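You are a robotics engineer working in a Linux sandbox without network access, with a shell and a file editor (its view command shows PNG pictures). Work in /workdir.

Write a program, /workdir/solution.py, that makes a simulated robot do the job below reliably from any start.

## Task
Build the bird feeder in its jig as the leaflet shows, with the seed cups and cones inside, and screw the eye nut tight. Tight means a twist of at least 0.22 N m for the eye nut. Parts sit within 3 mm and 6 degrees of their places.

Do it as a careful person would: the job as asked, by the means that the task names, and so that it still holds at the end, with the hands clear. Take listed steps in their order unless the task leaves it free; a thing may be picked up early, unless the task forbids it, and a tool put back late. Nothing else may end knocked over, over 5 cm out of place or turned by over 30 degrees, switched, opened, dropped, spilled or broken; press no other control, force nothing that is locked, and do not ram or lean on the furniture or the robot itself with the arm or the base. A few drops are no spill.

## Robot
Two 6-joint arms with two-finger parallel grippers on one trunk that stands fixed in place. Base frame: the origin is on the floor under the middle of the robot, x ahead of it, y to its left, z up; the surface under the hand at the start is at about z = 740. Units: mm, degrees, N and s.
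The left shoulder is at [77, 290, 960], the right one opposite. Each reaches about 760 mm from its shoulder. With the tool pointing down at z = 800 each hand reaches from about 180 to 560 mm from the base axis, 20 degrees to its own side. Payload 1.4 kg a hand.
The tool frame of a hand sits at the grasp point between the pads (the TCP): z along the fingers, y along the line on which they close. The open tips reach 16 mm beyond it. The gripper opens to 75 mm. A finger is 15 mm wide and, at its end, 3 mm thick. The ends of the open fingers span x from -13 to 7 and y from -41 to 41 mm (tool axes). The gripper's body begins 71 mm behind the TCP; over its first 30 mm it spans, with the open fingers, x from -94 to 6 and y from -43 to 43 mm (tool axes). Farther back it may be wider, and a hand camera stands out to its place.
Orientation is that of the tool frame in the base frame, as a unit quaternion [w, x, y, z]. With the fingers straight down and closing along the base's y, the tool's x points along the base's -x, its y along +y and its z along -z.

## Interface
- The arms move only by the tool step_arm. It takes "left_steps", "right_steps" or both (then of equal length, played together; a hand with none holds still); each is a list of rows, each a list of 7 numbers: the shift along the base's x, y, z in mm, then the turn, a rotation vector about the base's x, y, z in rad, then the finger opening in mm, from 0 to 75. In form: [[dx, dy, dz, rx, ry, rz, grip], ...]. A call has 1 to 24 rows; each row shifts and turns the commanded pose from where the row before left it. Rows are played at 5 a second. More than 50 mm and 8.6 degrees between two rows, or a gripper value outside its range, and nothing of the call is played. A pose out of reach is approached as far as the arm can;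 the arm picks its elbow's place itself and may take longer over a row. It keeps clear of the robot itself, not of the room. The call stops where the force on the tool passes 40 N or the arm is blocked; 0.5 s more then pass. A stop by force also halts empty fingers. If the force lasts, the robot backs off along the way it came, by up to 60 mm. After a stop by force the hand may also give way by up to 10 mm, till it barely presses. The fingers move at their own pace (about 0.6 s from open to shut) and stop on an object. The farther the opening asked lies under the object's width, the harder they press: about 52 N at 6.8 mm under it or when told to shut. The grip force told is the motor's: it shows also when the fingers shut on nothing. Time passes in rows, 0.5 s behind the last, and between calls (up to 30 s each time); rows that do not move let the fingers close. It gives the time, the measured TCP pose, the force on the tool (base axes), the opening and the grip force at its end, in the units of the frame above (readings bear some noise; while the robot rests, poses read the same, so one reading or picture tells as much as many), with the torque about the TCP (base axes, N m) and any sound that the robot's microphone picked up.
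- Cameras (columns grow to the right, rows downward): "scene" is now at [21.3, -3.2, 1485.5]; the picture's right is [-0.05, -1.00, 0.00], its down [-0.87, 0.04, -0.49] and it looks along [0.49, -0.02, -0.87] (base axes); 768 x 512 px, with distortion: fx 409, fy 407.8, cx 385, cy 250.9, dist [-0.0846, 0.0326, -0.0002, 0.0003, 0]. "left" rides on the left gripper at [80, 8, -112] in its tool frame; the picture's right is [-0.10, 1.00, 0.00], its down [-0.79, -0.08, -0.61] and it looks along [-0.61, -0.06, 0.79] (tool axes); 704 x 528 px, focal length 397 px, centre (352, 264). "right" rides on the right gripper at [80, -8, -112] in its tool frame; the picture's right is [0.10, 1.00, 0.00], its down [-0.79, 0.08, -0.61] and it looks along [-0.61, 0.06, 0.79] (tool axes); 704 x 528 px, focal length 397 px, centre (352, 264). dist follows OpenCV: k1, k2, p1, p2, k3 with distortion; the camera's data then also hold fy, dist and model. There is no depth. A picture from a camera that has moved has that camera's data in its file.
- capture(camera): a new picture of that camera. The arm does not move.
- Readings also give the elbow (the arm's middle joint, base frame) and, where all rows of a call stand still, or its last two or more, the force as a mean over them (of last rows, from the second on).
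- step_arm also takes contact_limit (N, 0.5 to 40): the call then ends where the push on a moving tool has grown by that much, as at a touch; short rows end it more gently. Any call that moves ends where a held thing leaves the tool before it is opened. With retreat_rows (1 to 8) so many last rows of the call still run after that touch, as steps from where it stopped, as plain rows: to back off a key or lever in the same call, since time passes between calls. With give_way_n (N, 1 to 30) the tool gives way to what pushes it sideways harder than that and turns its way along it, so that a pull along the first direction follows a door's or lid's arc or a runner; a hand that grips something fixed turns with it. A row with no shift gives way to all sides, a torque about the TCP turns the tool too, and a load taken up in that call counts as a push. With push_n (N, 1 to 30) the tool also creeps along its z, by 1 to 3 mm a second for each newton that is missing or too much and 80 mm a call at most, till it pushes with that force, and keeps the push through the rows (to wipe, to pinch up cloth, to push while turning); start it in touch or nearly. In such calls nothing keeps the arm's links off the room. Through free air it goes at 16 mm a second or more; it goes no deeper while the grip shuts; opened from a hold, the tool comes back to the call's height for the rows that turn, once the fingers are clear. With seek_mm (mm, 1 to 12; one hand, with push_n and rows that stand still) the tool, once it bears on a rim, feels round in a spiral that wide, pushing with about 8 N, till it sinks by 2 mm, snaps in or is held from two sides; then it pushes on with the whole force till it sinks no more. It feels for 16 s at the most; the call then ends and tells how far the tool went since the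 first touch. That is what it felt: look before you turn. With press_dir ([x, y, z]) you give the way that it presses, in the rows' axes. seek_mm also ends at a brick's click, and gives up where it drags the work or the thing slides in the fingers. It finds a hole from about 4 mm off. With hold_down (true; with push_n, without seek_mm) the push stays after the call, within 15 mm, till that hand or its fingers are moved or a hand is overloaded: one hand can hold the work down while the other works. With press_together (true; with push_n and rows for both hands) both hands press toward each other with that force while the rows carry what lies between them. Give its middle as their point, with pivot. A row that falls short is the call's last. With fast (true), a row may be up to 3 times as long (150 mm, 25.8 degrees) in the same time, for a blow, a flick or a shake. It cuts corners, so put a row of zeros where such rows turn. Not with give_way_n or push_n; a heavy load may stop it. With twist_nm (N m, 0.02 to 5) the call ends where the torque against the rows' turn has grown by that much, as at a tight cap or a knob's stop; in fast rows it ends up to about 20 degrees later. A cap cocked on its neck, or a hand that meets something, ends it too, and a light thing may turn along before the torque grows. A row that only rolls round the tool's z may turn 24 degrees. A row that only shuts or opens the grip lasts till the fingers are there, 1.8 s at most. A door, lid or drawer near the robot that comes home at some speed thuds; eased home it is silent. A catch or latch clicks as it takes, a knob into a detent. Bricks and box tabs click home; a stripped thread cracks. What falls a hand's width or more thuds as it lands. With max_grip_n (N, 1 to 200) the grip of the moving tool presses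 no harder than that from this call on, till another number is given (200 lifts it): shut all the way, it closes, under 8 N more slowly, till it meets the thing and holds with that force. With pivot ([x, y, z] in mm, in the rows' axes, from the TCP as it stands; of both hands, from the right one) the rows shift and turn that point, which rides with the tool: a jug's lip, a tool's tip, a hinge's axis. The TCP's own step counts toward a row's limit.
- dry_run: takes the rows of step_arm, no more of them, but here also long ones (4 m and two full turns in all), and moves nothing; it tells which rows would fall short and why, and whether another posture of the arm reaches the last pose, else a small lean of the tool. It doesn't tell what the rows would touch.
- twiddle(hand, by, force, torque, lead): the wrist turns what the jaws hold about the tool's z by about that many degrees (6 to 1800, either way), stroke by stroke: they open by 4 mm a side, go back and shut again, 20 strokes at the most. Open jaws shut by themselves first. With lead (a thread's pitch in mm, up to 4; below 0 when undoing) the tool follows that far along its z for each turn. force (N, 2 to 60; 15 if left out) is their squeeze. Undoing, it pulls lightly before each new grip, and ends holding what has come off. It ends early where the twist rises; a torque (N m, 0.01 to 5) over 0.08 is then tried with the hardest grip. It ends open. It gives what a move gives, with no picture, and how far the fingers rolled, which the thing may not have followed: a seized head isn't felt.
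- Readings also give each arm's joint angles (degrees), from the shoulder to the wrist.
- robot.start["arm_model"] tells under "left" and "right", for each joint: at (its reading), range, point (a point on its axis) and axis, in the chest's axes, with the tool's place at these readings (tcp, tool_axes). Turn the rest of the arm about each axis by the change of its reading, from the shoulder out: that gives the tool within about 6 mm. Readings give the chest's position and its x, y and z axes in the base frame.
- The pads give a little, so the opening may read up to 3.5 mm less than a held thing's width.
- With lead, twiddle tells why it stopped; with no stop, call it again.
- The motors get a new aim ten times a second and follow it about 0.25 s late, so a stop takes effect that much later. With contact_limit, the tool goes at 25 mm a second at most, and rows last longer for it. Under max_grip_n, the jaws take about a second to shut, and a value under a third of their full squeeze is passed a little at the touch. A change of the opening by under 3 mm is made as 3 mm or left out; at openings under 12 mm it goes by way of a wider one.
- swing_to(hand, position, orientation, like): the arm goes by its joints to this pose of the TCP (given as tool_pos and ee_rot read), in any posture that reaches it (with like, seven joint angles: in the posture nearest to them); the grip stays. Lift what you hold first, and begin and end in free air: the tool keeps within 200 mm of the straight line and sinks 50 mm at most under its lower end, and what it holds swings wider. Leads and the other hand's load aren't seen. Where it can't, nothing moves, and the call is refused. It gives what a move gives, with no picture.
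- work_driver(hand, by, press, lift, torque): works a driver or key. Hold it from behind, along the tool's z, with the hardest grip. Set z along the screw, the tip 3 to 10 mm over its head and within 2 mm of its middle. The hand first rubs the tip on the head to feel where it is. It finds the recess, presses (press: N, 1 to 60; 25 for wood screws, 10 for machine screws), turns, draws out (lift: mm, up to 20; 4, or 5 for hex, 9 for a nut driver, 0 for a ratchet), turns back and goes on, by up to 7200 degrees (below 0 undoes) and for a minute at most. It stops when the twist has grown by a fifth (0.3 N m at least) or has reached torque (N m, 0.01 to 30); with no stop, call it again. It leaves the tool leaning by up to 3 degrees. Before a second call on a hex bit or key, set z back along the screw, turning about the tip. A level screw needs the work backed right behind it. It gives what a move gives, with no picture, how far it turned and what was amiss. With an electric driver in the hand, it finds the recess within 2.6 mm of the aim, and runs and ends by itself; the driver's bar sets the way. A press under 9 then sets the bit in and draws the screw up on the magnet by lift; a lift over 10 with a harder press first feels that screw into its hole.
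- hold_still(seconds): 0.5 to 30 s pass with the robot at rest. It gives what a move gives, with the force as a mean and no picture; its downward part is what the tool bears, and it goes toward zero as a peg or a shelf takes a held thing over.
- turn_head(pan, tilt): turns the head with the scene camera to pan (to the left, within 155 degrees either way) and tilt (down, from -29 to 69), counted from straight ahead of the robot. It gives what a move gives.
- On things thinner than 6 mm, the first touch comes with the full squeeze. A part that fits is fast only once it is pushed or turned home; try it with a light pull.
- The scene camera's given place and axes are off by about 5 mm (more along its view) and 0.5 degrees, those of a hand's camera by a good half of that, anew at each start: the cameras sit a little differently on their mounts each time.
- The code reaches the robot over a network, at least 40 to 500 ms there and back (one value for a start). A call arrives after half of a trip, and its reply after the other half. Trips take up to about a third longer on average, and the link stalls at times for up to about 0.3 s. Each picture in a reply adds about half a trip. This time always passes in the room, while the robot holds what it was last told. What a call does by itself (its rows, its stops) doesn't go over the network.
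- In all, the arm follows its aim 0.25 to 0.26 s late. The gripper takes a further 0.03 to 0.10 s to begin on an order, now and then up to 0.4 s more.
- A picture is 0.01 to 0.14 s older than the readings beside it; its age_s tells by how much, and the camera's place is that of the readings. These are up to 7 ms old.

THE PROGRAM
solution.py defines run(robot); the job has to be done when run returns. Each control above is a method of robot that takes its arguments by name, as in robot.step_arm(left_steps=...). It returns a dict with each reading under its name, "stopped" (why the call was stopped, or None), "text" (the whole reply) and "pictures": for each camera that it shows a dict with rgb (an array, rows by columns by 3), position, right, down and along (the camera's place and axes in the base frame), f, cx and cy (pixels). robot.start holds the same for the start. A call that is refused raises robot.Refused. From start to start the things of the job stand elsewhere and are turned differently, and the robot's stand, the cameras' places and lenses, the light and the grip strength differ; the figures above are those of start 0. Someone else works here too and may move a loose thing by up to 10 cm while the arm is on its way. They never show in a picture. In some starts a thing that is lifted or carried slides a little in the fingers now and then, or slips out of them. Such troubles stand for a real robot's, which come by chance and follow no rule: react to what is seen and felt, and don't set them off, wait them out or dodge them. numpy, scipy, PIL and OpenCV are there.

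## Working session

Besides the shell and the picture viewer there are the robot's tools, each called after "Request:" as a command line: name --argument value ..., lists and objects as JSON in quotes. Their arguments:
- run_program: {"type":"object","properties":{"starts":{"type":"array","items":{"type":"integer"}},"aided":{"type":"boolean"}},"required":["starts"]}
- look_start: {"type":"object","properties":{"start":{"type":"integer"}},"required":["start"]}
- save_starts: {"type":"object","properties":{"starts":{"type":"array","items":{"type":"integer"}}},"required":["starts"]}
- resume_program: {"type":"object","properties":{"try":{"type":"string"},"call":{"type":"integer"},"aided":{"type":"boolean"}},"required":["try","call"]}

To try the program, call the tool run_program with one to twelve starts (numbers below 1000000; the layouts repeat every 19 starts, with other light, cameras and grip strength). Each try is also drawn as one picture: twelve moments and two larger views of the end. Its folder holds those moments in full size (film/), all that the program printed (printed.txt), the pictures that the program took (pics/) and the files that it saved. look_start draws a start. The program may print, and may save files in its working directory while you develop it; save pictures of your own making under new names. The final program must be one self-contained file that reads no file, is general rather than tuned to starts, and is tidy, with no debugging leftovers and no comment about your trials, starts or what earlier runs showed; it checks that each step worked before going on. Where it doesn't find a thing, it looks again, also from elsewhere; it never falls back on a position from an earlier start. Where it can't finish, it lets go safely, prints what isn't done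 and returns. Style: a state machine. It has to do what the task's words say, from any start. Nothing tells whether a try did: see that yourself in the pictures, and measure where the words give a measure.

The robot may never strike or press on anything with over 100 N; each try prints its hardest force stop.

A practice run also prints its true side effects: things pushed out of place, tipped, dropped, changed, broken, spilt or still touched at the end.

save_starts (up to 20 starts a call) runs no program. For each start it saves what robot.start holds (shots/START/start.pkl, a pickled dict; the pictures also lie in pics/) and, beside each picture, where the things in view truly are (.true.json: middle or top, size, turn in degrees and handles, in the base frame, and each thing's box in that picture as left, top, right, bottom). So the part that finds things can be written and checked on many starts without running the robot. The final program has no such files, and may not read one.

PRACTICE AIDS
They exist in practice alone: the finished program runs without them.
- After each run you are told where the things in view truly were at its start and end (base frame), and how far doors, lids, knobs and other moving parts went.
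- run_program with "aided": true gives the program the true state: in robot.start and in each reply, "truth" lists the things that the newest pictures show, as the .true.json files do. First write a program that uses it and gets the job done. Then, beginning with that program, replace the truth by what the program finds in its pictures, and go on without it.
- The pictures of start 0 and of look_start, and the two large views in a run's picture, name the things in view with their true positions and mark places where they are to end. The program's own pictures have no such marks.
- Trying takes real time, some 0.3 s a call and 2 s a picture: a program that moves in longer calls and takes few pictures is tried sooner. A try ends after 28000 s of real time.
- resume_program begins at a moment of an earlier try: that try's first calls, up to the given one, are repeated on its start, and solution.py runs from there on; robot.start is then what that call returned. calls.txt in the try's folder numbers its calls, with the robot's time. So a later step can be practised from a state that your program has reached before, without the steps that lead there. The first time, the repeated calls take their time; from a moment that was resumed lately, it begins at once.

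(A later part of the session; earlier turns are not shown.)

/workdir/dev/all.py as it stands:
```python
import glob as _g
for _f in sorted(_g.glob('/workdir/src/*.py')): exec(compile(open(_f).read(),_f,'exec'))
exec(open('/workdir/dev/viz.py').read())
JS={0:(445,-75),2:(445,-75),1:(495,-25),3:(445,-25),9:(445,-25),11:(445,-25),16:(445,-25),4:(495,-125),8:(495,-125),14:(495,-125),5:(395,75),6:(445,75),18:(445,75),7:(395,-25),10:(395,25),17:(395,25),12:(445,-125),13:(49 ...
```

```bash
cd /workdir; for n in 136 137 138 139 140 141 142 143 144 145 146 147; do grep -E "END|pressed|-- fit" runs/027_start$n/notes.txt | sed -E 's/ +/ /g; s/ g \[[^]]*\]//; s/ F \[.*//' | awk -v n=$n '/-- fit/{sub(/.* for/,"for"); sub(/call.*stop/,"stop"); sub(/ sl.*/,""); h=$0; p=0; next} /pressed/{p=1; next} /END/{if(p)print n,h,e," -> ",$0; e=$0; p=0}' | sed 's/END//g' | cut -c1-170; done; echo; for n in 136 137 138 139 140 141 142 143 144 145 146 147; do echo $n $(grep -E "Trouble" runs/027_start$n/notes.txt | cut -c10-60 | uniq -c | tr -s ' ' | head -8); done; for n in 136 137 138 139 141 142 143 147; do tail -1 runs/027_start$n/calls.txt | cut -c1-60; done
```

```text
137 for 1 stop 0   [-0.1 -0.3 1.5] tilt [-0.8 1.3 0. ]  ->    [-0.1 -0.3 1.5] tilt [-0.8 1.3 -0. ]
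137 for 2 stop 0   [0.1 0.1 1.8] tilt [-0.2 -1.1 -0. ]  ->    [0.1 0. 1.9] tilt [-0. -1. -0.]
138 for 2 stop 0   [ 0.3 -0.3 1.7] tilt [-0.2 -0.9 0.3]  ->    [0.2 0.2 1.8] tilt [ 0.4 -0.9 0.3]
139 for 2 stop 0   [0.1 0.5 1.8] tilt [-0.2 -0.9 0.2]  ->    [0.1 0.6 1.8] tilt [ 0.2 -0.9 0.3]
140 for 1 stop 0   [ 0.1 -0.6 1.7] tilt [0.1 1.4 0.2]  ->    [ 0.1 -0.6 1.8] tilt [0.1 1.4 0.1]
140 for 2 stop 0   [ 0.7 -0.3 1.8] tilt [ 0. -0.4 0.4]  ->    [0.7 0.3 2. ] tilt [ 0.5 -0.4 0.5]
140 for 3 stop 9   [ 0.5 -0. 1.7] tilt [-0.4 -0.8 0.2]  ->    [ 0.4 -0.1 1.1] tilt [-0.7 -0.9 0.2]
141 for 3 stop 0   [0.2 0. 1.7] tilt [ 0. -1. 0.2]  ->    [ 0.2 -0. 1.8] tilt [ 0.1 -1.1 0.2]
144 for 1 stop 0   [-0.1 -0.1 1.6] tilt [0.2 1.2 0.1]  ->    [-0.1 0.1 1.7] tilt [0.5 1.2 0.2]
144 for 10 stop 0   [0. 1.7 0. 0.1 1.7 0.5] tilt [ 0.2 -0.5 -0. ]  ->    [-0.1 1.5 0. -0.1 1.5 0.5] tilt [ 0.2 -0.5 0. ]
147 for 2 stop 0   [-0. 0.2 1.6] tilt [-0.2 -1.2 -0.1]  ->    [0. 0.1 1.7] tilt [-0.1 -1.2 -0.1]

136 1 stopped in row 9 (left hand): the force on the tool
137
138
139 1 the hand has no room to put in the ridge beam.
140 9 no way was found to take the seed cup.
141 2 no way was found for the second hand.
142
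143
144 1 stopped in row 9 (right hand): the force on the too 1 stopped in row 8 (right hand): the force on the too 1 the roof slat is not quite in its seat. 3 no way was found to take the roof slat. 2 the roof slat did not go in. 9 no way was found to take the roof slat.
145 1 the roof slat did not go in. 1 the eye nut does not come down the rod.
146 2 the roof slat did not go in. 1 the eye nut does not come down the rod. 8 stopped in row 3 (left hand): the held thing left t
147 1 the seed cup is not seen where it should be. 2 no way was found for the second hand.
965 2354.4 s step_arm
1005 2262.4 s step_arm
976 2049.7 s step_arm
1042 2095.3 s step_arm
979 1961.6 s step_arm
1022 2573.3 s step_arm
1111 2524.4 s step_arm
1021 2403.8 s step_arm
```

```bash
cd /workdir; grep -n -B14 -A16 "\[404\]" runs/027_start144/notes.txt | cut -c1-220; echo; grep -n -B8 -A14 "stopped in row 9 (left" runs/027_start136/notes.txt | head -40 | cut -c1-220; cat dev/t63.py; cat dev/t45.py; cat dev/t43.py
```

```text
209-      look r#380 d0.3/0.2 l#381 d0.6/0.2 | [-0.1 -0.1 -0.1 -0.2  0.1  0.2] s0.71
210-   seen  [-0.2  0.2 -9.5 -0.2  0.2 -9.5] tilt [ 0.2 -0.  -0.1] F [-2.  -1.  -0.4]
211-   push 0 [-0.3  0.2 -0.5 -0.3  0.2 -0.6] tilt [-0.1 -0.2  0.1] F [-3.7 -1.1 -0.1]
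212-   home  [-0.4  0.  -0.1 -0.4  0.  -0.2] tilt [-0.  -0.2 -0. ] F [0.1 1.4 6.7]
213-      look r#387 d0.6/0.1 l#388 d0.6/0.2 | [-0.2 -0.3 -0.3 -0.1  0.2 -0.3] s0.77
214-   END   [-0.3  0.  -0.3 -0.3 -0.1 -0.2] tilt [-0.1  0.1  0.2] F [ 1.5  0.7 -0.2]
215-Put in: gable.
216-   == take side rail [  40 -255   -7] for 10 call 389 cost 3.4 right g [18.3  0.   9.2] z [ 0.3 -0.  -0.9] [ 0.   0.3 -0.9] stop 0 sl 30  2s
217-      look r#392 d0.4/0.1 | [ 0.1 -0.   0.   0.5  0.  -0. ] s0.93
218-      look r#394 d0.6/0.1 | [ 0.2 -0.1 -0.2 -0.2 -0.  -0. ] s0.85
219-   shut [ 0.8  1.4 -0.5 -0.   0.1 -0.1] 5.3 6 [-0.2  1.1  0.8]
220-      look r#398 d0.2/0.1 | [ 0.5  0.2 -0.6 -0.1 -0.4 -0.1] s0.88
221-   -- fit side rail [  42 -256   26] for 10 call 398 cost 2.2 right g [-17.6  -0.1   9.9] z [ 0.3  0.  -0.9] [-0.   0.3 -0.9] stop 0 sl 29  0s
222-      look r#402 d1.0/0.2 l#403 d1.7/0.3 | [ 0.2 -0.2  1.  -0.2 -0.1 -0.1] s0.73
223:   [404] stopped: stopped in row 9 (right hand): the force on the tool changed by as much as was asked; the commanded pose now lies on the row's line, as far along as the tool got
224-Trouble: stopped in row 9 (right hand): the force on the tool changed by as much as was asked; the commanded pose now lies on the row's line, as far along as the tool got.
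225-   [406] stopped: stopped in row 8 (right hand): the force on the tool passed its limit at 45 N (the readings are from after the stop); the commanded pose is now the measured one
226-Trouble: stopped in row 8 (right hand): the force on the tool passed its limit at 45 N (the readings are from after the stop); the commanded pose is now the measured one.
227-   -- set_down side rail [ 56 -17 143] for 10 call 408 cost 8.2 right g [-17.4  -0.    9.5] z [-0.   0.3 -0.9] [-0.   0.3 -0.9] stop 0 sl 33  0s
228-      look r#411 d2.2/0.4 | [-0.6  1.8  0.4 -1.  -0.1 -0.3] s0.89
229-      look r#413 d1.5/0.3 | [-1.5  0.8  0.1 -0.1  0.2 -0. ] s0.89
230-      look r#419 d0.9/0.2 | [-8.2 -1.4 -0.1 -0.3  1.2  0.7] s0.92
231-   == take side rail [-183  -31  -17] for 10 call 420 cost 5.4 left g [ 8.2  0.  11.3] z [-0.  -0.6 -0.8] [-0.  -0.6 -0.8] stop 0 sl 41  0s
232-      look l#422 d2.0/0.3 | [ 0.3 -4.4  0.   0.  -0.5  0.3] s0.90
233-      look l#427 d1.2/0.3 | [-0.  -1.5  0.  -0.1  0.2 -0. ] s0.84
234-      look l#429 d1.2/0.3 | [ 0.1 -0.2 -0.1 -0.2 -0.1 -0.1] s0.83
235-   shut [ 0.8  1.  -0.6 -0.   0.  -0.3] 5.1 6 [0.3 0.1 1.9]
236-      look l#435 d0.5/0.3 | [ 0.5 -0.7 -0.5  0.2  1.   0.1] s0.83
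237-   -- fit side rail [-182  -39   14] for 10 call 435 cost 4.1 left g [-3.6 -0.2 12.7] z [-0.  -0.6 -0.8] [-0.  -0.6 -0.8] stop 0 sl 41  0s
238-      look l#439 d1.3/0.3 r#440 d2.0/0.3 | [-0.4  1.6 -0.9 -0.8  0.4 -0.2] s0.79
239-      look l#442 d0.9/0.3 r#443 d0.3/0.2 | [ 0.7  1.4  0.9  0.2 -0.5 -0.1] s0.70

368-      look l#640 d0.3/0.0 r#641 d0.8/0.1 | [ 0.5  0.  -0.3 -0.1 -1.   0.1] s0.86
369-   seen  [-0.4  0.6 -4.9  0.1  0.6 -5.1] tilt [-0.  -1.  -0.2] F [-3.1  2.   0.8]
370-      look l#645 d0.3/0.3 r#646 d0.4/0.2 | [ 1.  -1.  -4.7 -0.  -3.7  0. ] s0.83
371-   END   [ 0.6 -0.4 -0.5  0.9 -0.4 -0.5] tilt [-0.   1.2 -0.1] F [ 0.   0.5 -2. ]
372-Put in: roof slat.
373-   == take ridge board [ 73 453 -33] for 17 call 647 cost 6.6 left g [-6.7  0.  19.8] z [ 0.   0.5 -0.9] [-0.  -0.5 -0.9] stop 0 sl 31  2s
374-      look l#649 d0.5/0.4 | [-0.9  0.5  1.3 -0.3  0.4 -0.3] s0.73
375-      look l#652 d1.0/0.1 | [ 0.3 -0.4 -0.1 -0.   0.4 -0.1] s0.69
376:   [653] stopped: stopped in row 9 (left hand): the force on the tool changed by as much as was asked; the commanded pose now lies on the row's line, as far along as the tool got
377:Trouble: stopped in row 9 (left hand): the force on the tool changed by as much as was asked; the commanded pose now lies on the row's line, as far along as the tool got.
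378-      look l#661 d1.2/0.2
379-      look l#663 d1.4/0.3
380-      look r#665 d1.5/0.4
381-      look r#667 d0.7/0.2
382-   survey [('pacer', 2.9, -145, -434, -32, 2), ('e nut', 2.3, -159, -390, -15, 104), ('board', 6.1, 48, 509, -36, 2)] missing [] 2s
383-   == take ridge board [ 48 509 -36] for 17 call 667 cost 8.8 left g [29.5 -0.  20.8] z [-0.   0.3 -0.9] [-0.  -0.3 -0.9] stop 0 sl 22  1s
384-      look l#669 d0.4/0.5 | [-0.3 -1.5  1.3 -1.4 -0.1 -0.1] s0.73
385-      look l#672 d1.6/0.1 | [-2.2  1.3  1.6 -2.  -0.3 -0.5] s0.72
386-      look l#674 d2.0/0.3 | [-0.3 -0.2  1.4 -1.9 -0.3  0. ] s0.80
387-   shut [ 0.2 -0.  -0.7 -0.1 -0.1  0.3] 28.9 30 [ 0.2 -0.6  0.6]
388-      look l#678 d0.9/0.0 | [-0.1 -0.9  2.3 -0.3 -0.1 -0. ] s0.81
389-   -- fit ridge board [ 44 508  -6] for 17 call 678 cost 4.4 left g [-26.9   0.2  20.7] z [ 0.   0.3 -1. ] [-0.  -0.3 -0.9] stop 0 sl 21  0s
390-      look l#682 d0.9/0.1 r#683 d0.7/0.1 | [-0.1 -0.2  0.4  0.3 -0.2 -0. ] s0.87
391-      look l#685 d1.7/0.2 r#686 d0.5/0.1 | [-0.2 -1.4 -0.3 -0.  -0.  -0.2] s0.87
# nearest things to each hand piece at logged looks: dir n...
exec(open('/workdir/dev/all.py').read())
KINDS = {k.name: k for k in (PERCH, CUP, CONE, GABLE, RAIL, BEAM, SLAT, BOARD, BEAD, NUT)}
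L=run_log(sys.argv[1]); ns=list(map(int,sys.argv[2:]))
for k in L['looks']:
    if k['views'][0][0] in ns:
        hand=k['views'][0][1]; q,pose,w=k['arms'][hand][:3]; g=gripper(round(w))
        print(k['views'][0][:2],'tool in kit',(inverse(k['kit'])@pose).round(2)[:3].tolist(),'q',q.round())
        bodies=[('base',Body(BASE,k['kit'])),('jig',Body(JIG_AND_RACKS,k['kit']))]+[(n,Body(KINDS[n].shape,p)) for n,p,f in k['parts'] if not f]
        for h,x in k['arms'].items():
            if h!=hand: bodies.append(('other',Body(gripper(round(x[2])),x[1])))
        out=[]
        for n,b in bodies:
            P=apply(inverse(pose)@b.pose,b.shape.skin); d=g.distance(P); i=d.argmin(); out.append((d[i].round(1),n,'tool',P[i].round(),'kit',apply(inverse(k['kit'])@pose,P[i]).round()))
        for o in sorted(out,key=lambda o:o[0])[:3]: print('   ',*o)
exec(open('/workdir/dev/all.py').read())
L=run_log(sys.argv[1]); a,b=map(int,sys.argv[2:4])
for n,name,k,r in L['calls']:
    if a<=n<=b:
        h=[x for x in k if x.endswith('_steps')]
        if h:
            hand=h[0][:-6]; print(n,name,hand,len(k[h[0]]),'t%.0f'%r['time_s'],np.round(r[hand+'_tool_pos']),'w',r[hand+'_grip_width'],'F',r[hand+'_wrist_force'],{x:y for x,y in k.items() if x!=h[0]},r['stopped'], r['text'].split('heard:')[1][:40] if 'heard:' in r['text'] else '')
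        else: print(n,name,k)
# zooms on given calls: dir half scale cols n...
exec(open('/workdir/dev/all.py').read())
KINDS = {k.name: k for k in (PERCH, CUP, CONE, GABLE, RAIL, BEAM, SLAT, BOARD, BEAD, NUT)}
L=run_log(sys.argv[1]); half,s,cols=map(int,sys.argv[2:5]); ns=list(map(int,sys.argv[5:])); ims=[]
for k in L['looks']:
    for n,cam,pose in k['views']:
        if n in ns:
            v=View(load(L['pic'][n])); v.pose=pose
            parts=[(Body(KINDS[name].shape,p),f) for name,p,f in k['parts']]
            bodies=[Body(BASE,k['kit']),Body(JIG_AND_RACKS,k['kit'])]+[p for p,_ in parts]+[Body(gripper(round(x[2]),False),x[1],traced=False) for x in k['arms'].values()]
            f=[p for p,f in parts if f]
            if half and f: c=v.project(apply(f[0].pose,f[0].shape.centre)).astype(int).clip(half,v.size-half); crop=(c[0]-half,c[1]-half,c[0]+half,c[1]+half)
            else: crop=None
            ims.append(overlay(v,bodies,s,crop,pitch=float(os.environ.get('PITCH',3)),label='%d %s'%(n,cam)))
stack(ims,n=cols)
```

```bash
cd /workdir; python3 dev/t45.py runs/027_start144 399 410 | cut -c1-200; python3 dev/t63.py runs/027_start144 402; python3 dev/t43.py runs/027_start144 0 1 2 402 403; cp pics/z.png pics/z144.png;  python3 dev/t45.py runs/027_start136 648 657 | cut -c1-200; python3 dev/t63.py runs/027_start136 652; python3 dev/t43.py runs/027_start136 0 1 2 649 652
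```

```text
399 step_arm left 20 t874 [290. 470. 992.] w 13.8 F [1.1, 0.7, -0.7] {} None 
400 step_arm right 22 t880 [505. -57. 926.] w 5.3 F [-0.6, -0.2, 0.1] {} None 
401 step_arm left 19 t884 [394.  -3. 924.] w 13.8 F [-2.3, 2.5, -0.9] {} None 
402 capture {'camera': 'right'}
403 capture {'camera': 'left'}
404 step_arm right 22 t888 [499. -48. 898.] w 5.3 F [-1.1, -0.3, 1.6] {'contact_limit': 15} stopped in row 9 (right hand): the force on the tool changed by as much as was asked; the commanded pose now
405 step_arm left 1 t889 [395.  -3. 924.] w 13.8 F [-1.0, 1.5, 0.7] {} None 
406 step_arm right 24 t891 [502. -40. 880.] w 5.3 F [0.9, 0.4, -0.2] {} stopped in row 8 (right hand): the force on the tool passed its limit at 45 N (the readings are from after the stop); the comman
407 step_arm left 1 t892 [395.  -3. 924.] w 13.8 F [-0.2, 0.5, 0.2] {} None 
408 step_arm right 24 t897 [499. -59. 931.] w 5.3 F [-3.8, -1.6, -0.5] {} None 
409 step_arm left 19 t902 [287. 473. 990.] w 13.8 F [0.0, -0.4, 0.2] {} None 
410 step_arm right 22 t907 [260. -71. 798.] w 5.3 F [-0.4, -0.6, 0.8] {} None 
(402, 'right') tool in kit [[0.01, -1.0, 0.0, 61.21], [-0.94, -0.01, 0.33, -35.2], [-0.33, -0.0, -0.94, 146.79]] q [ 27.  57.  32.  81.  74. -58.]
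    22.5 other tool [-134.   78.  -64.] kit [-18.  69. 251.]
    43.2 gable tool [49. 48. 30.] kit [ 14. -72. 102.]
    51.5 base tool [-34.  58.  13.] kit [  3.   1. 146.]
648 step_arm left 19 t1639 [504. 424. 860.] w 14.1 F [-0.6, 0.4, -0.3] {} None 
649 capture {'camera': 'left'}
650 step_arm left 20 t1645 [516. 404. 802.] w 14.1 F [-0.4, 0.1, 0.9] {} None 
651 step_arm left 1 t1646 [516. 404. 801.] w 47.7 F [-0.1, -0.8, 0.0] {} None 
652 capture {'camera': 'left'}
653 step_arm left 9 t1650 [514. 417. 781.] w 47.7 F [0.3, -1.4, 6.3] {'contact_limit': 15} stopped in row 9 (left hand): the force on the tool changed by as much as was asked; the commanded pose now l
654 step_arm left 5 t1652 [518. 405. 803.] w 47.7 F [0.9, 0.5, -0.3] {} None 
655 step_arm left 1 t1653 [517. 405. 803.] w 14.1 F [-0.9, -0.3, -1.4] {} None 
656 step_arm right 1 t1654 [287. -49. 963.] w 14.4 F [0.7, 0.2, -0.9] {} None 
657 step_arm left 18 t1659 [289. 470. 989.] w 14.1 F [2.0, 0.2, 1.2] {} None 
(652, 'left') tool in kit [[-0.01, -1.0, 0.02, 70.84], [-0.89, 0.02, 0.45, 428.22], [-0.45, -0.01, -0.89, 20.75]] q [ -8.  46.  82.  44. 117.  78.]
    38.3 jig tool [ 44. -24.  26.] kit [ 95. 400. -22.]
    139.3 side rail tool [ 300.    7. -147.] kit [59. 94. 16.]
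    140.5 side rail tool [ 302.  131. -147.] kit [-65.  94.  14.]
```

View /workdir/pics/z144.png

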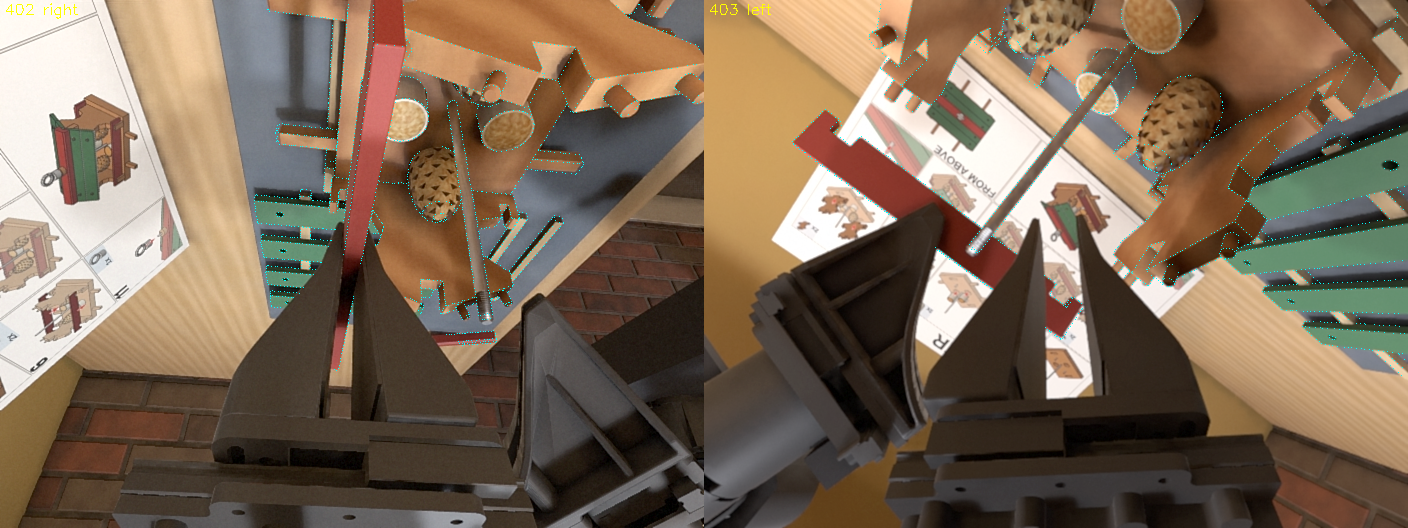

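View /workdir/pics/z.png

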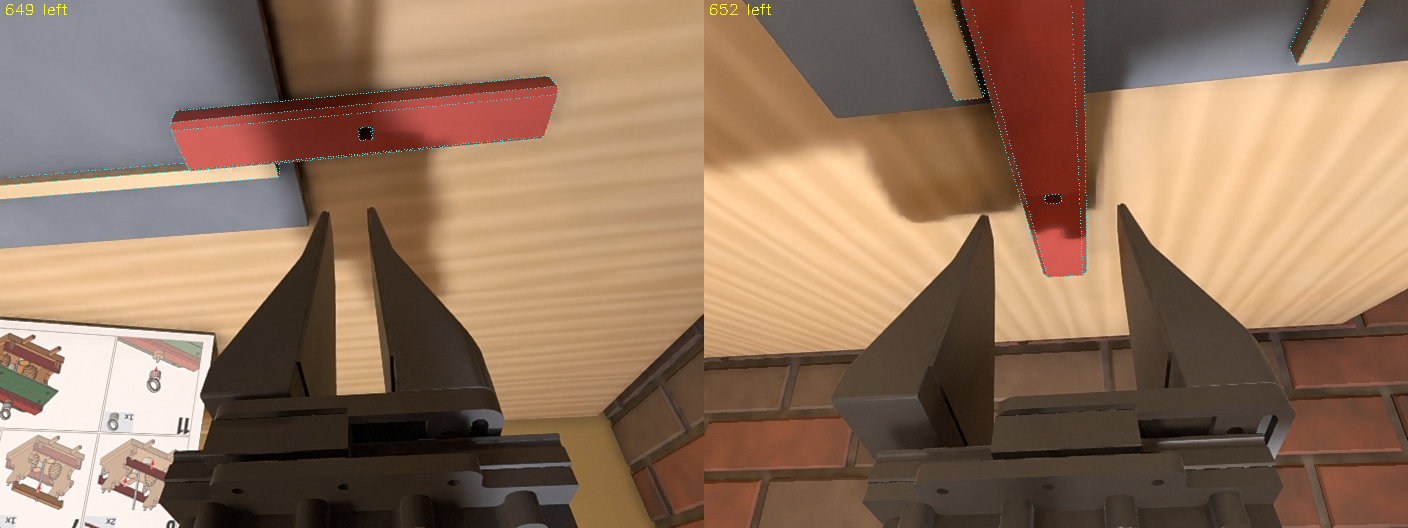

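```bash
cd /workdir; for n in 146 145; do echo "=== $n"; awk '/for 15 call/{f=1} /for 16 call/{f=0} f' runs/027_start$n/notes.txt | grep -vE "survey" | sed -E 's/ +/ /g' | awk '/look/{sub(/ d[0-9.\/]+ [lr]#[0-9]+ d[0-9.\/]+/,""); l=$0; next} /seen/{print $0, l; next} /hover/{next} {print}' | cut -c1-175 | head -75; done
```

```text
=== 146
 == take roof slat [ 40 262 -18] for 15 call 599 cost 20.2 left g [30.7 0. -9.5] z [ 0.8 -0. -0.6] [-0.1 -0.8 -0.6] stop 6.0 sl 9 1s
 shut [-1.3 -0.6 0.3 0.1 -0.2 0. ] 30.8 32 [0.4 0.4 0.1]
 -- fit roof slat [ 43 262 13] for 15 call 609 cost 19.4 left g [-32.2 -0. 7.7] z [ 0.8 0. -0.6] [-0.1 -0.8 -0.6] stop 6.0 sl 10 0s
 down [ 0.1 -0.6 -6.9 0.2 -0.6 -6.7] tilt [ 0.1 -0.5 -0. ] F [ 4.1 -1.2 4.4]
 seen [-1.1 0.4 -7.4 -0.3 0.4 -6.9] tilt [ 0.2 -1.1 -0.3] F [ 4.1 -1.2 4.4]  look l#620 | [ 0.9 1. 0. -0. -0.6 0.3] s0.74
 rub [-0. 0.4 -6.6 0.3 0.4 -7.5] tilt [-0.4 -0.4 -0.1] F [ 2.4 -0.7 3.3]
 down [ 0.1 -0.6 -6.1 -0.1 -0.6 -5.8] tilt [ 0.1 -0.5 0.1] F [3.3 0.2 3.9]
 seen [-0.1 0.9 -7.7 -0.6 0.9 -6.9] tilt [ 0.3 -0.6 0.2] F [3.3 0.2 3.9]  look l#629 | [ 0.9 1.5 1.2 -0.2 -0.1 -0. ] s0.74
 rub [ 0.3 0.7 -6.9 0.2 0.7 -7.3] tilt [-0.1 -0.4 0.1] F [ 5.2 -1.1 1.9]
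 down [ 0.6 0.7 -6.7 0.5 0.7 -7.1] tilt [-0.1 -0.4 0. ] F [-0.7 -0.2 0.2]
 seen [ 0.3 0.7 -7.8 0. 0.7 -7.7] tilt [ 0. -0.7 0.1] F [-0.7 -0.2 0.2]  look l#638 | [ 0.8 0. 0.7 -0.2 -0.2 0. ] s0.73
 down [-0.3 -0. -6.8 -0.2 -0. -7. ] tilt [-0.1 -0.4 -0.1] F [-1.2 1.3 -1.1]
 seen [ 0.1 0.5 -7.6 0.3 0.5 -7.9] tilt [-0.1 -0.4 -0.1] F [-1.2 1.3 -1.1]  look l#645 | [0. 0.5 1. 0. 0. 0. ] s0.74
 rub [-0.7 0.7 -7.3 0.5 0.7 -8.2] tilt [-0.3 -0.3 -0.4] F [ 4.9 -1.1 3. ]
 down [ 0.4 -0.7 -7.1 0.1 -0.7 -6.7] tilt [ 0.1 -0.2 0.1] F [-3.1 0.8 0.6]
 seen [-0.1 0.5 -8.2 -0.1 0.5 -7. ] tilt [ 0.4 -0.3 0. ] F [-3.1 0.8 0.6]  look l#654 | [ 0.6 1.2 0.6 -0.3 -0.1 0.2] s0.74
 rub [-0.1 0.4 -6. 0.8 0.4 -7.2] tilt [-0.4 -0.8 -0.3] F [-2. 0.1 0.5]
 down [ 1. -1.3 -7.5 0.5 -1.4 -6.6] tilt [ 0.3 -0.4 0.2] F [-0.2 0. 2.5]
 seen [-0.2 0.5 -7.9 -0.3 0.5 -6.9] tilt [ 0.4 -0.5 0. ] F [-0.2 0. 2.5]  look l#663 | [ 1.1 1.9 -0. 0. -0.1 0.2] s0.73
 down [ 0.6 -0. -6.5 0.5 -0. -6.5] tilt [ 0. -0.1 0. ] F [3.3 0.3 3.1]
 seen [ 0.2 0.3 -7.7 0.2 0.3 -7.1] tilt [ 0.2 -0.3 -0. ] F [3.3 0.3 3.1]  look l#670 | [ 0.8 0.3 0.7 -0.1 -0.1 0.1] s0.74
 rub [ 0. -0.2 -6.8 -0.6 -0.2 -6.7] tilt [ 0. -0.3 0.2] F [ 2.2 -1.4 2.5]
 down [-0. -0.6 -6.7 -0.4 -0.6 -6.1] tilt [ 0.2 -0.7 0.1] F [ 3.6 -0.1 4.1]
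 seen [ 0.5 0.8 -8.2 -0.5 0.8 -6.9] tilt [ 0.5 -0.6 0.4] F [ 3.6 -0.1 4.1]  look l#679 | [ 0.3 1.4 1.2 -0.4 0.1 -0.1] s0.72
 rub [-0.1 -1.5 -6.2 -0.1 -1.5 -6.8] tilt [-0.2 -0.7 0. ] F [-1.2 1.7 1.8]
 down [ 0.7 -1.2 -6.2 0.3 -1.2 -6.3] tilt [-0. -0.4 0.1] F [ 3.4 -0.5 4.1]
 seen [-0.1 -0.2 -7.6 0.1 -0.2 -6.9] tilt [ 0.3 -0.8 -0.1] F [ 3.4 -0.5 4.1]  look l#688 | [ 0.7 1.1 0.8 -0.2 -0.4 0.3] s0.75
 down [ 0.8 -0.9 -6.2 0.2 -0.9 -5.9] tilt [ 0.1 -0.5 0.2] F [-3.3 0.2 -0.6]
 seen [-0. 0.6 -8.2 0.1 0.6 -7.3] tilt [ 0.3 -0.7 -0.1] F [-3.3 0.2 -0.6]  look l#695 | [ 1. 1.6 1.4 -0.1 -0.2 0.3] s0.75
 rub [-1. -0.3 -7.1 0.1 -0.3 -8.2] tilt [-0.4 -0.5 -0.4] F [-4.5 1.6 -1.2]
 down [ 0.7 -1.1 -7. 0.5 -1.1 -7. ] tilt [-0. -0.2 0.1] F [-2.7 1.8 0.7]
 seen [ 0. 0.2 -7.8 0. 0.2 -7.3] tilt [ 0.2 -0.4 -0. ] F [-2.7 1.8 0.7]  look l#704 | [ 0.8 1.4 0.3 -0.2 -0.2 0.1] s0.72
 rub [-0.4 -0.6 -6.6 -0.2 -0.6 -7.2] tilt [-0.2 -0.1 -0.1] F [ 3.7 -0.3 5.1]
 down [ 1. -1.3 -7. 0.6 -1.3 -5.9] tilt [ 0.4 -0.3 0.2] F [4.4 0. 4.5]
 seen [ 0.4 0.4 -8.5 -0.7 0.4 -6.7] tilt [ 0.7 -0.7 0.4] F [4.4 0. 4.5]  look l#713 | [ 1.5 1.7 0.7 -0.3 -0.3 -0.1] s0.74
Trouble: the roof slat did not go in.
 -- fit roof slat [ 36 2 171] for 15 call 716 cost 19.9 left g [-30.7 -0.3 7.5] z [-0. -0.8 -0.6] [-0.1 -0.8 -0.6] stop 6.0 sl 9 0s
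 down [ 0.5 0.3 -6.7 0.8 0.3 -7.7] tilt [-0.4 -0.4 -0.1] F [1.7 0.5 0.8]
 seen [ 0.4 0.2 -7.2 0.6 0.2 -8. ] tilt [-0.3 -0.5 -0.1] F [1.7 0.5 0.8]  look l#727 | [ 0.5 -0.2 0.3 -0.1 0. 0. ] s0.72
 rub [-0.3 -0. -8.8 -0.4 -0. -9. ] tilt [-0.1 -0.6 0. ] F [1.3 1.1 2.3]
 down [-0.8 0.5 -8.7 -0.6 0.5 -8.2] tilt [ 0.2 -0.4 -0.1] F [-3.2 0.9 1.5]
 rub [-0.7 1.2 -7.7 0.2 1.2 -9.3] tilt [-0.6 -0.7 -0.3] F [-4.8 -0.3 -0.5]
 down [-0.3 0.2 -7. 0. 0.2 -7.1] tilt [-0. -0.5 -0.1] F [-2. 0.3 0.3]
 seen [ 0.2 0.3 -7.7 0.1 0.3 -7.4] tilt [ 0.1 -0.5 0.1] F [-2. 0.3 0.3]  look l#743 | [ 0. 0. 0.6 -0.2 -0.1 -0.1] s0.72
 down [ 0.3 0.2 -6.8 0.2 0.2 -6.3] tilt [ 0.2 -0.2 0.1] F [-4.4 1.3 0.5]
 seen [ 0.8 0.7 -8.1 -0.4 0.7 -7.3] tilt [ 0.3 -0.7 0.5] F [-4.4 1.3 0.5]  look l#750 | [ 0.5 0.5 1.1 -0.2 -0.4 -0.3] s0.74
 rub [-0.2 -1.2 -6.6 -0.5 -1.2 -6.8] tilt [-0.1 -0.4 0.1] F [0.4 0.8 2. ]
 down [ 0.9 -0.6 -6.6 0.5 -0.7 -6.6] tilt [-0. -0.2 0.1] F [-0.6 0.5 1.5]
 seen [ 0. 0.2 -7.9 0.2 0.2 -7.5] tilt [ 0.2 -0.3 -0.1] F [-0.6 0.5 1.5]  look l#759 | [ 1. 0.8 0.9 -0.1 -0.1 0.3] s0.74
 rub [-0. -0.6 -7.8 0.4 -0.6 -7.6] tilt [ 0.1 -0.9 -0.2] F [-1.7 0.1 -0.2]
 down [ 1.5 -2.3 -7.9 0.4 -2.3 -6.1] tilt [ 0.7 -0.3 0.4] F [4. 0. 6.6]
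 seen [ 0.5 0.1 -8.9 -0.5 0.1 -6.3] tilt [ 1. -0.6 0.4] F [4. 0. 6.6]  look l#768 | [ 1.1 2.5 0.2 -0.3 -0.2 0.1] s0.73
 down [ 0.6 -0.6 -7. 0. -0.6 -6.1] tilt [ 0.3 -0.1 0.2] F [-1.2 1.5 2.1]
 seen [ 0.6 0.4 -8.1 -0.4 0.4 -7. ] tilt [ 0.4 -0.5 0.4] F [-1.2 1.5 2.1]  look l#775 | [ 0.7 1. 0.9 -0.1 -0.3 -0.1] s0.74
 rub [ 2.1 -2.1 -7.8 1.1 -2.1 -6.6] tilt [ 0.4 -0.6 0.4] F [5.3 0.5 3.4]
 down [ 2.2 -2.3 -8.3 0.8 -2.3 -6.6] tilt [ 0.6 -0.3 0.5] F [ 4.1 -0.1 4.1]
 rub [ 0.4 -1.4 -7. 0.1 -1.4 -6.7] tilt [ 0.1 -0.4 0.1] F [4.2 0.8 4.2]
 down [ 1.1 -0.8 -6.8 0.6 -0.8 -5.8] tilt [ 0.3 -0.2 0.2] F [ 0.5 -0.6 2.3]
 seen [ 0.8 -0.3 -8.6 -0.2 -0.3 -6.7] tilt [ 0.7 -0.7 0.4] F [ 0.5 -0.6 2.3]  look l#791 | [ 1.2 0.5 1.1 -0.4 -0.4 -0. ] s0.72
 down [ 0.2 -0.1 -6.5 -0.2 -0.1 -6.2] tilt [ 0.1 -0.1 0.1] F [ 0.3 -0.6 2.5]
 seen [ 0.4 0.4 -8.1 -0.1 0.4 -7.2] tilt [ 0.3 -0.4 0.2] F [ 0.3 -0.6 2.5]  look l#798 | [ 0.5 0.5 1.3 -0.2 -0.2 0. ] s0.75
 rub [ 0.3 0.1 -7.3 0.5 0.1 -7.8] tilt [-0.2 -0.3 -0.1] F [ 3.2 -0.3 4. ]
 down [ 0.4 -1.5 -7.5 -0.2 -1.5 -6.3] tilt [ 0.4 -0.3 0.2] F [3.3 0. 5.1]
 seen [-0. 0.4 -8.3 -0.3 0.4 -6.9] tilt [ 0.5 -0.4 0.1] F [3.3 0. 5.1]  look l#807 | [ 0.7 1.9 0.7 -0. -0. 0.1] s0.73
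 rub [ 0.3 -1.3 -6.5 -0.2 -1.4 -6.8] tilt [-0.1 -0.4 0.2] F [4.3 0.4 4.8]
 down [ 0.8 -2.1 -7.2 0.1 -2.1 -5.9] tilt [ 0.5 -0.2 0.3] F [3.7 0.9 6.3]
 seen [-0.2 0.6 -8.6 0. 0.6 -6.9] tilt [ 0.6 -0.4 -0.1] F [3.7 0.9 6.3]  look l#816 | [ 1.1 2.7 0.9 0. -0.1 0.4] s0.71
Trouble: the roof slat did not go in.
 -- set_down roof slat [ 33 0 167] for 15 call 819 cost 14.2 left g [-30.6 0. 7.5] z [-0. -0.8 -0.6] [-0. -0.7 -0.7] stop 7 sl 54 0s
 == take roof slat [-159 -195 -27] for 15 call 831 cost 26.3 right g [54.6 -0. 14.3] z [-0. -0. -1.] [ 0.3 0.5 -0.8] stop 0.0 sl 41 HANDOVER 9s
 shut [ 0.4 -0.2 0.5 0.1 0.4 0.2] 30.8 32 [-0.7 -0.1 0.3]
 -- hand_over roof slat [-159 -193 6] for 15 call 843 cost 20.2 right g [56. 0. 15.1] z [ 0. -0. -1.] [ 0.3 0.5 -0.8] stop 0.0 sl 41 HANDOVER 5s
 shut [ 1.6 -0.3 -0. 0.1 0.1 -0.1] 30.8 32 [ 0.1 -0.2 -0.4]
 -- fit roof slat [-97 -69 124] for 15 call 861 cost 15.2 left g [-68.4 0.1 6.5] z [ 0.4 -0.7 -0.6] [-0.1 -0.9 -0.3] stop 4.6 sl 11 0s
 down [-0.7 0.3 -3.6 -0.6 0.3 -4.3] tilt [-0.2 0.2 -0.1] F [-1.3 0.3 0.2]
=== 145
 == take roof slat [ 40 262 -18] for 15 call 544 cost 17.4 right g [28.9 -0. 11.2] z [ 0.6 -0. -0.8] [-0.1 0.6 -0.8] stop 6.0 sl 8 1s
 shut [ 0.7 -0.7 0.1 0.1 0. 0.1] 30.8 32 [ 0.5 1. -0.9]
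 -- fit roof slat [ 41 260 12] for 15 call 556 cost 15.8 right g [-28.3 0. 9.2] z [ 0.6 -0. -0.8] [-0.1 0.6 -0.8] stop 6.0 sl 9 0s
 down [ 1. 0.2 -5.8 1.5 0.2 -6.2] tilt [-0.2 -0.2 -0.2] F [ 3.3 -0.8 5.6]
 seen [-0.5 0. -6.5 -0.1 0. -7.9] tilt [-0.5 -0.5 -0.2] F [ 3.3 -0.8 5.6]  look r#567 | [ 2. -0.2 0.6 0.3 -0.3 -0.1] s0.72
 rub [ 0.4 0.2 -7.7 0.2 0.2 -6.5] tilt [ 0.4 -0. 0.1] F [-1.2 0.2 0.6]
 down [ 0.9 1.2 -6.2 0.9 1.2 -6.8] tilt [-0.2 0.2 -0. ] F [-3. -1. 0.5]
 seen [-0.2 -0.2 -7. -0.4 -0.2 -8.3] tilt [-0.5 -0.2 0.1] F [-3. -1. 0.5]  look r#576 | [ 1.7 -1.5 0.7 0.2 -0.3 -0.2] s0.72
 rub [ 0.7 0.8 -6.6 1.1 0.8 -7.2] tilt [-0.2 -0.1 -0.2] F [3.4 0.1 2.9]
 down [ 0.5 1.1 -6.2 1. 1.1 -7.2] tilt [-0.4 -0.1 -0.2] F [ 0.3 -0.1 4.2]
 seen [-0.3 -0. -6.7 0.1 -0. -8.3] tilt [-0.6 -0.2 -0.2] F [ 0.3 -0.1 4.2]  look r#585 | [ 1.2 -1.1 0.5 0.2 -0.1 -0.1] s0.72
 down [ 0.3 0.2 -8.5 0.7 0.2 -9.5] tilt [-0.4 -0.7 -0.2] F [ 3.7 -0.8 7.7]
 rub [ 1.1 -1.4 -7.5 0. -1.4 -6.9] tilt [ 0.2 -0. 0.4] F [-1.6 0.8 -0.4]
 down [ 0.8 -0.3 -6.9 1. -0.3 -7. ] tilt [-0.1 0. -0.1] F [ 3.3 -0.5 5.6]
 seen [-0.4 -0.4 -7.1 0.2 -0.4 -7.6] tilt [-0.2 -0.1 -0.2] F [ 3.3 -0.5 5.6]  look r#599 | [ 1.2 -0.2 0.1 0.2 -0.1 0.1] s0.71
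 rub [ 0.3 0.2 -6.7 0.4 0.2 -7.2] tilt [-0.2 0. -0. ] F [ 3.4 -0.3 2.5]
 down [ 0.1 0.4 -6.5 0.4 0.4 -7.1] tilt [-0.2 -0. -0.1] F [ 2.8 -0.5 5.6]
 seen [-0.5 -0.3 -7.2 -0.3 -0.3 -8. ] tilt [-0.3 0.4 -0.1] F [ 2.8 -0.5 5.6]  look r#608 | [ 0.9 -0.7 0.5 0.1 0.4 -0.1] s0.71
 down [ 0.9 0.2 -6.2 1.2 0.2 -6.5] tilt [-0.1 -0. -0.1] F [-2.8 -0.9 -0.6]
 seen [-0.4 -0. -7.2 0.2 -0. -8.1] tilt [-0.3 -0.3 -0.2] F [-2.8 -0.9 -0.6]  look r#615 | [ 1.5 -0.3 0.8 0.3 -0.3 0. ] s0.71
 rub [ 1.4 0.3 -6.9 2.1 0.3 -7.2] tilt [-0.1 -0.2 -0.3] F [3.4 0.5 2.3]
 down [ 1.2 0.3 -6.6 1.6 0.3 -7.1] tilt [-0.2 -0.1 -0.2] F [0.4 0.3 1.9]
 seen [-0.3 0.6 -7. 0.4 0.6 -7.7] tilt [-0.3 -0.4 -0.3] F [0.4 0.3 1.9]  look r#624 | [ 1.7 0.3 0. 0.1 -0.2 0.1] s0.72
 rub [ 0.9 0.6 -6.7 0.7 0.5 -6.9] tilt [-0.1 -0.4 0. ] F [2.1 0.3 2.3]
 down [ 1. 1.1 -6.6 1.3 1.1 -7.2] tilt [-0.2 -0.3 -0.1] F [-1.6 -1.6 1.4]
 seen [-0.3 0.4 -6.9 0.3 0.4 -8.3] tilt [-0.5 -0.5 -0.2] F [-1.6 -1.6 1.4]  look r#633 | [ 1.3 -0.7 0.2 0.3 -0.3 -0. ] s0.72
 down [ 0.2 0.5 -6.4 0.7 0.5 -6.8] tilt [-0.1 -0.1 -0.2] F [3.4 0.4 4.1]
 seen [-0.5 -0. -7. -0.1 -0. -7.9] tilt [-0.3 -0.2 -0.1] F [3.4 0.4 4.1]  look r#640 | [ 1.1 -0.5 0.5 0.1 -0.1 -0.1] s0.70
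 rub [ 1. 0.6 -6.3 0.7 0.6 -7.1] tilt [-0.3 -0.2 0.1] F [ 3.5 -0.6 4.7]
 down [ 1.2 0.6 -6.5 1.3 0.6 -7.1] tilt [-0.2 -0.2 -0. ] F [-2.7 -0.1 0.5]
 seen [ 0. 0.5 -7.2 0.3 0.5 -8. ] tilt [-0.3 -0.3 -0.1] F [-2.7 -0.1 0.5]  look r#649 | [ 1.4 -0.1 0.4 0.1 -0.1 0. ] s0.72
 rub [ 0.6 0.7 -6.7 1.4 0.7 -7.3] tilt [-0.2 0.5 -0.3] F [ 2.3 -1.2 3.1]
 down [ 0.7 0.8 -6.3 1.6 0.8 -7. ] tilt [-0.3 -0.2 -0.3] F [-1.9 0.4 -1.1]
 seen [-0.4 0.3 -7.1 0.3 0.3 -8. ] tilt [-0.3 -0.3 -0.2] F [-1.9 0.4 -1.1]  look r#658 | [ 1.6 -0.4 0.4 0. -0.1 -0.1] s0.71
Trouble: the roof slat did not go in.
 -- hand_over roof slat [ 40 -2 124] for 15 call 661 cost 16.0 right g [-27.6 0.1 8.6] z [-0.1 0.6 -0.8] [-0.2 0.9 -0.3] stop 0.0 sl 30 HANDOVER 4s
 shut [ 0.7 0.2 0.9 -0.1 0.2 -0.3] 30.8 32 [ 0.7 -0.4 0. ]
 -- fit roof slat [-176 270 121] for 15 call 680 cost 16.8 left g [32.8 -0.5 5.8] z [ 0.1 -0.4 -0.9] [-0.1 -0.8 -0.5] stop 6.0 sl 30 0s
 -- fit roof slat [ 33 7 151] for 15 call 684 cost 7.2 left g [25.7 2.9 17. ] z [-0.1 -0.8 -0.5] [-0.1 -0.9 -0.5] stop 0.0 sl 32 0s
 -- hand_over roof slat [ 36 -8 181] for 15 call 689 cost 16.3 left g [31.7 0.2 8.7] z [-0.1 -0.9 -0.5] [-0. -0.9 -0.4] stop 0.0 sl 30 HANDOVER 9s
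 shut [ 1. 0.4 -0.1 -0.1 0. 0.1] 30.8 32 [ 0. -1.2 0.5]
 -- fit roof slat [-108 75 125] for 15 call 709 cost 14.7 right g [-46.2 -0.1 10.6] z [ 0.3 0.3 -0.9] [-0.1 0.6 -0.8] stop 6.0 sl 7 0s
 down [ 1. -0.2 -4.2 1.4 -0.2 -4.7] tilt [-0.2 -0. -0.1] F [ 0.8 -0.3 5. ]
 seen [-0.3 -0.1 -5.3 0.2 -0.1 -6.1] tilt [-0.3 -0.4 -0.2] F [ 0.8 -0.3 5. ]  look r#719 | [ 1.7 0.1 0.8 0.1 -0.4 0. ] s0.72
 END [-1.1 -0.7 -1.3 -0.8 -0.7 -1.5] tilt [-0. -3.5 -0.1] F [-2.7 0.2 -1.1]
Put in: roof slat.
```

```bash
cd /workdir; grep -E "for 14 call|second hand" runs/027_start141/notes.txt runs/027_start147/notes.txt | cut -c1-220; grep -B12 -A6 "no room" runs/027_start139/notes.txt | cut -c1-200; grep -B4 -A8 "not seen" runs/027_start147/notes.txt | cut -c1-250
```

```text
runs/027_start141/notes.txt:   == take roof slat [ 40 202 -18] for 14 call 528 cost 13.7 right g [ 28.9   0.  -11.2] z [ 0.6  0.  -0.8] [ 0.1  0.9 -0.3] stop 0.0 sl 28 HANDOVER 9s
runs/027_start141/notes.txt:   -- hand_over roof slat [ 44 206  16] for 14 call 540 cost 10.6 right g [-27.6  -0.1  12.5] z [ 0.6  0.  -0.8] [ 0.4  0.9 -0.1] stop 0.0 sl 25 HANDOVER 3s
runs/027_start141/notes.txt:Trouble: no way was found for the second hand.
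runs/027_start141/notes.txt:   -- hand_over roof slat [-102  265  189] for 14 call 542 cost 10.8 right g [-27.6  -0.1  12.5] z [ 0.4  0.9 -0.1] [ 0.4  0.9 -0.1] stop 0.0 sl 25 HANDOVER 3s
runs/027_start141/notes.txt:Trouble: no way was found for the second hand.
runs/027_start141/notes.txt:   -- set_down roof slat [-102  265  191] for 14 call 544 cost 9.5 right g [-27.6  -0.1  12.5] z [ 0.4  0.9 -0.1] [-0.   0.6 -0.8] stop 3 sl 30  0s
runs/027_start141/notes.txt:   == take roof slat [-160  -16  -27] for 14 call 555 cost 19.6 right g [20.4  0.  14.3] z [-0.  0. -1.] [ 0.2  0.2 -1. ] stop 0.0 sl 31 HANDOVER 7s
runs/027_start141/notes.txt:   -- hand_over roof slat [-158  -14    4] for 14 call 567 cost 11.1 right g [21.1 -0.1 15.3] z [-0. -0. -1.] [ 0.7  0.5 -0.5] stop 0.0 sl 36 HANDOVER 2s
runs/027_start141/notes.txt:   -- fit roof slat [-165  165  121] for 14 call 585 cost 8.3 left g [67.   0.1 -2. ] z [ 0.1 -0.9 -0.4] [-0.1 -1.  -0.2] stop 3.0 sl 10  0s
runs/027_start147/notes.txt:   == take roof slat [ 40 202 -18] for 14 call 527 cost 13.9 right g [ 28.9   0.  -11.2] z [ 0.6 -0.  -0.8] [ 0.2  1.  -0.3] stop 0.0 sl 36 HANDOVER 8s
runs/027_start147/notes.txt:   -- hand_over roof slat [ 40 199  10] for 14 call 539 cost 10.9 right g [-29.1   0.1  10.2] z [ 0.6 -0.  -0.8] [ 0.4  0.9 -0.1] stop 0.0 sl 25 HANDOVER 3s
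runs/027_start147/notes.txt:Trouble: no way was found for the second hand.
runs/027_start147/notes.txt:   -- hand_over roof slat [-105  274  187] for 14 call 541 cost 11.4 right g [-29.1   0.1  10.2] z [ 0.4  0.9 -0.1] [ 0.4  0.9 -0.1] stop 0.0 sl 25 HANDOVER 2s
runs/027_start147/notes.txt:Trouble: no way was found for the second hand.
runs/027_start147/notes.txt:   -- set_down roof slat [-105  273  190] for 14 call 543 cost 14.1 right g [-29.1   0.1  10.2] z [ 0.4  0.9 -0.1] [ 0.   0.6 -0.8] stop 3 sl 29  0s
runs/027_start147/notes.txt:   == take roof slat [-161  -14  -26] for 14 call 554 cost 19.0 right g [-0.4 -0.  14.3] z [-0.  0. -1.] [-0.1  0.6 -0.8] stop 0.0 sl 27 HANDOVER 8s
runs/027_start147/notes.txt:   -- hand_over roof slat [-161  -12    5] for 14 call 565 cost 12.5 right g [ 0.5 -0.  14.1] z [ 0.  0. -1.] [ 0.7  0.5 -0.5] stop 0.0 sl 33 HANDOVER 2s
runs/027_start147/notes.txt:   -- fit roof slat [-165  170  122] for 14 call 583 cost 8.2 left g [67.5  0.1 -2.3] z [ 0.1 -0.9 -0.4] [-0.1 -1.  -0.2] stop 3.0 sl 11  0s
      look r#490 d1.2/0.2 l#491 d0.3/0.1 | [ 0.5  1.   0.9  0.2 -0.6 -0. ] s0.73
   seen  [  1.1  -0.4 -60.5   0.7  -0.4 -59.1] tilt [ 0.5 -0.3  0.1] F [-1.2 -1.3 -1.3]
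   push 0 [  1.9   1.8 -51.3   2.8   1.8 -53.3] tilt [-0.7  0.3 -0.3] F [-3.  -3.7  4.3]
   push 0 [  2.5   2.5 -48.5   3.    2.4 -52.6] tilt [-1.5  0.6 -0.2] F [-2.3 -7.5 14.4]
   push 3 [  1.4   0.7 -52.2   1.5   0.7 -53.9] tilt [-0.6  0.3 -0.1] F [ 1.3 -0.5  8.2]
   push 7 [  1.5   0.3 -52.1   1.7   0.3 -52.5] tilt [-0.2  0.4 -0.1] F [ 2.  -0.4 10.8]
   push 11 [  2.2  -0.3 -50.7   1.2  -0.3 -50. ] tilt [0.2 0.2 0.4] F [ 0.7 -0.8 14.9]
   push 11 [  2.4   0.4 -50.3   2.7   0.4 -50.3] tilt [-0.   0.7 -0.1] F [ 0.2 -1.1 16. ]
      look r#499 d1.8/0.4 l#500 d0.3/0.0 | [ 1.7 -0.5  2.   0.3  0.1 -0.2] s0.74
   hover [  2.7   3.9 -44.5   3.3   3.8 -51.5] tilt [-2.6  0.7 -0.2] F [ -3.1 -10.8  23.8]
   down  [  3.1   4.1 -40.    3.4   3.9 -47.8] tilt [-2.9  1.2 -0.1] F [ -3.4 -11.6  25.7]
      look r#504 d5.0/0.8 l#505 d0.5/0.1 | [ 3.  -2.4  6.7 -3.  -0.9 -0.7] s0.79
Trouble: the hand has no room to put in the ridge beam.
   -- fit ridge beam [ -1   6 182] for 12 call 507 cost 3.0 right g [ 0.7 -0.1  0.8] z [-0.   0.6 -0.8] [-0.   0.7 -0.7] stop 0 sl 48  0s
      look r#509 d1.5/0.2 l#510 d0.3/0.0 | [ 0.5  1.3 -0.8  0.1 -0.1 -0.1] s0.80
      look r#512 d1.8/0.1 l#513 d0.3/0.1 | [-0.4  1.4 -1.3 -0.  -0.   0.2] s0.80
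   hover [  0.2  -0.3 -68.7   0.6  -0.3 -68.3] tilt [ 0.1  0.3 -0.1] F [-0.6 -1.4 -1.9]
   down  [  1.1  -1.7 -59.5   0.8  -1.7 -58. ] tilt [0.6 0.5 0.1] F [2.9 2.5 0.4]
      look r#516 d1.1/0.1 l#517 d0.4/0.1 | [ 0.8  0.5 -0.8  0.   0.  -0.2] s0.80
Put in: perch.
   == take seed cup [-123  334  -31] for 4 call 150 cost 8.2 left g [-3.4  0.  29.1] z [ 0.5  0.4 -0.8] [ 0.3 -0.6 -0.8] stop 0 sl 45 RELAY 14s
      look l#152 d1.2/0.3 | [-0.5 -0.   0.1  0.2 -0.2  0. ] s0.90
      look l#155 d0.6/0.2 | [0. 0. 0. 0. 0. 0.] s0.23
Trouble: the seed cup is not seen where it should be.
      look l#163 d0.5/0.2
      look l#165 d0.9/0.2
      look r#167 d0.8/0.2
      look r#169 d0.3/0.1
   survey [('board', 4.2, -187, 368, -33, 14), ('d cup', 3.7, -71, 461, -38, 1), ('pacer', 3.5, -161, -276, -22, 3), (' beam', 3.2, 80, -409, -18, 2), ('cone', 3.0, -141, 14, -30, 0), ('cone', 2.7, -100, -469, -39, 1), ('e nut', 2.1, -159, -371, -17,
   == take seed cup [-75 379 -30] for 4 call 169 cost 9.7 left g [ 1.4  0.  31.3] z [ 0.  -0.1 -1. ] [-0.1 -0.1 -1. ] stop 0 sl 27 RELAY 13s
      look l#171 d0.7/0.1 | [-0.2 -0.3  0.   0.1 -0.5  0.1] s0.82
      look l#174 d0.8/0.2 | [-0.2  0.2  0.1  0.2 -0.2  0.2] s0.91
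```

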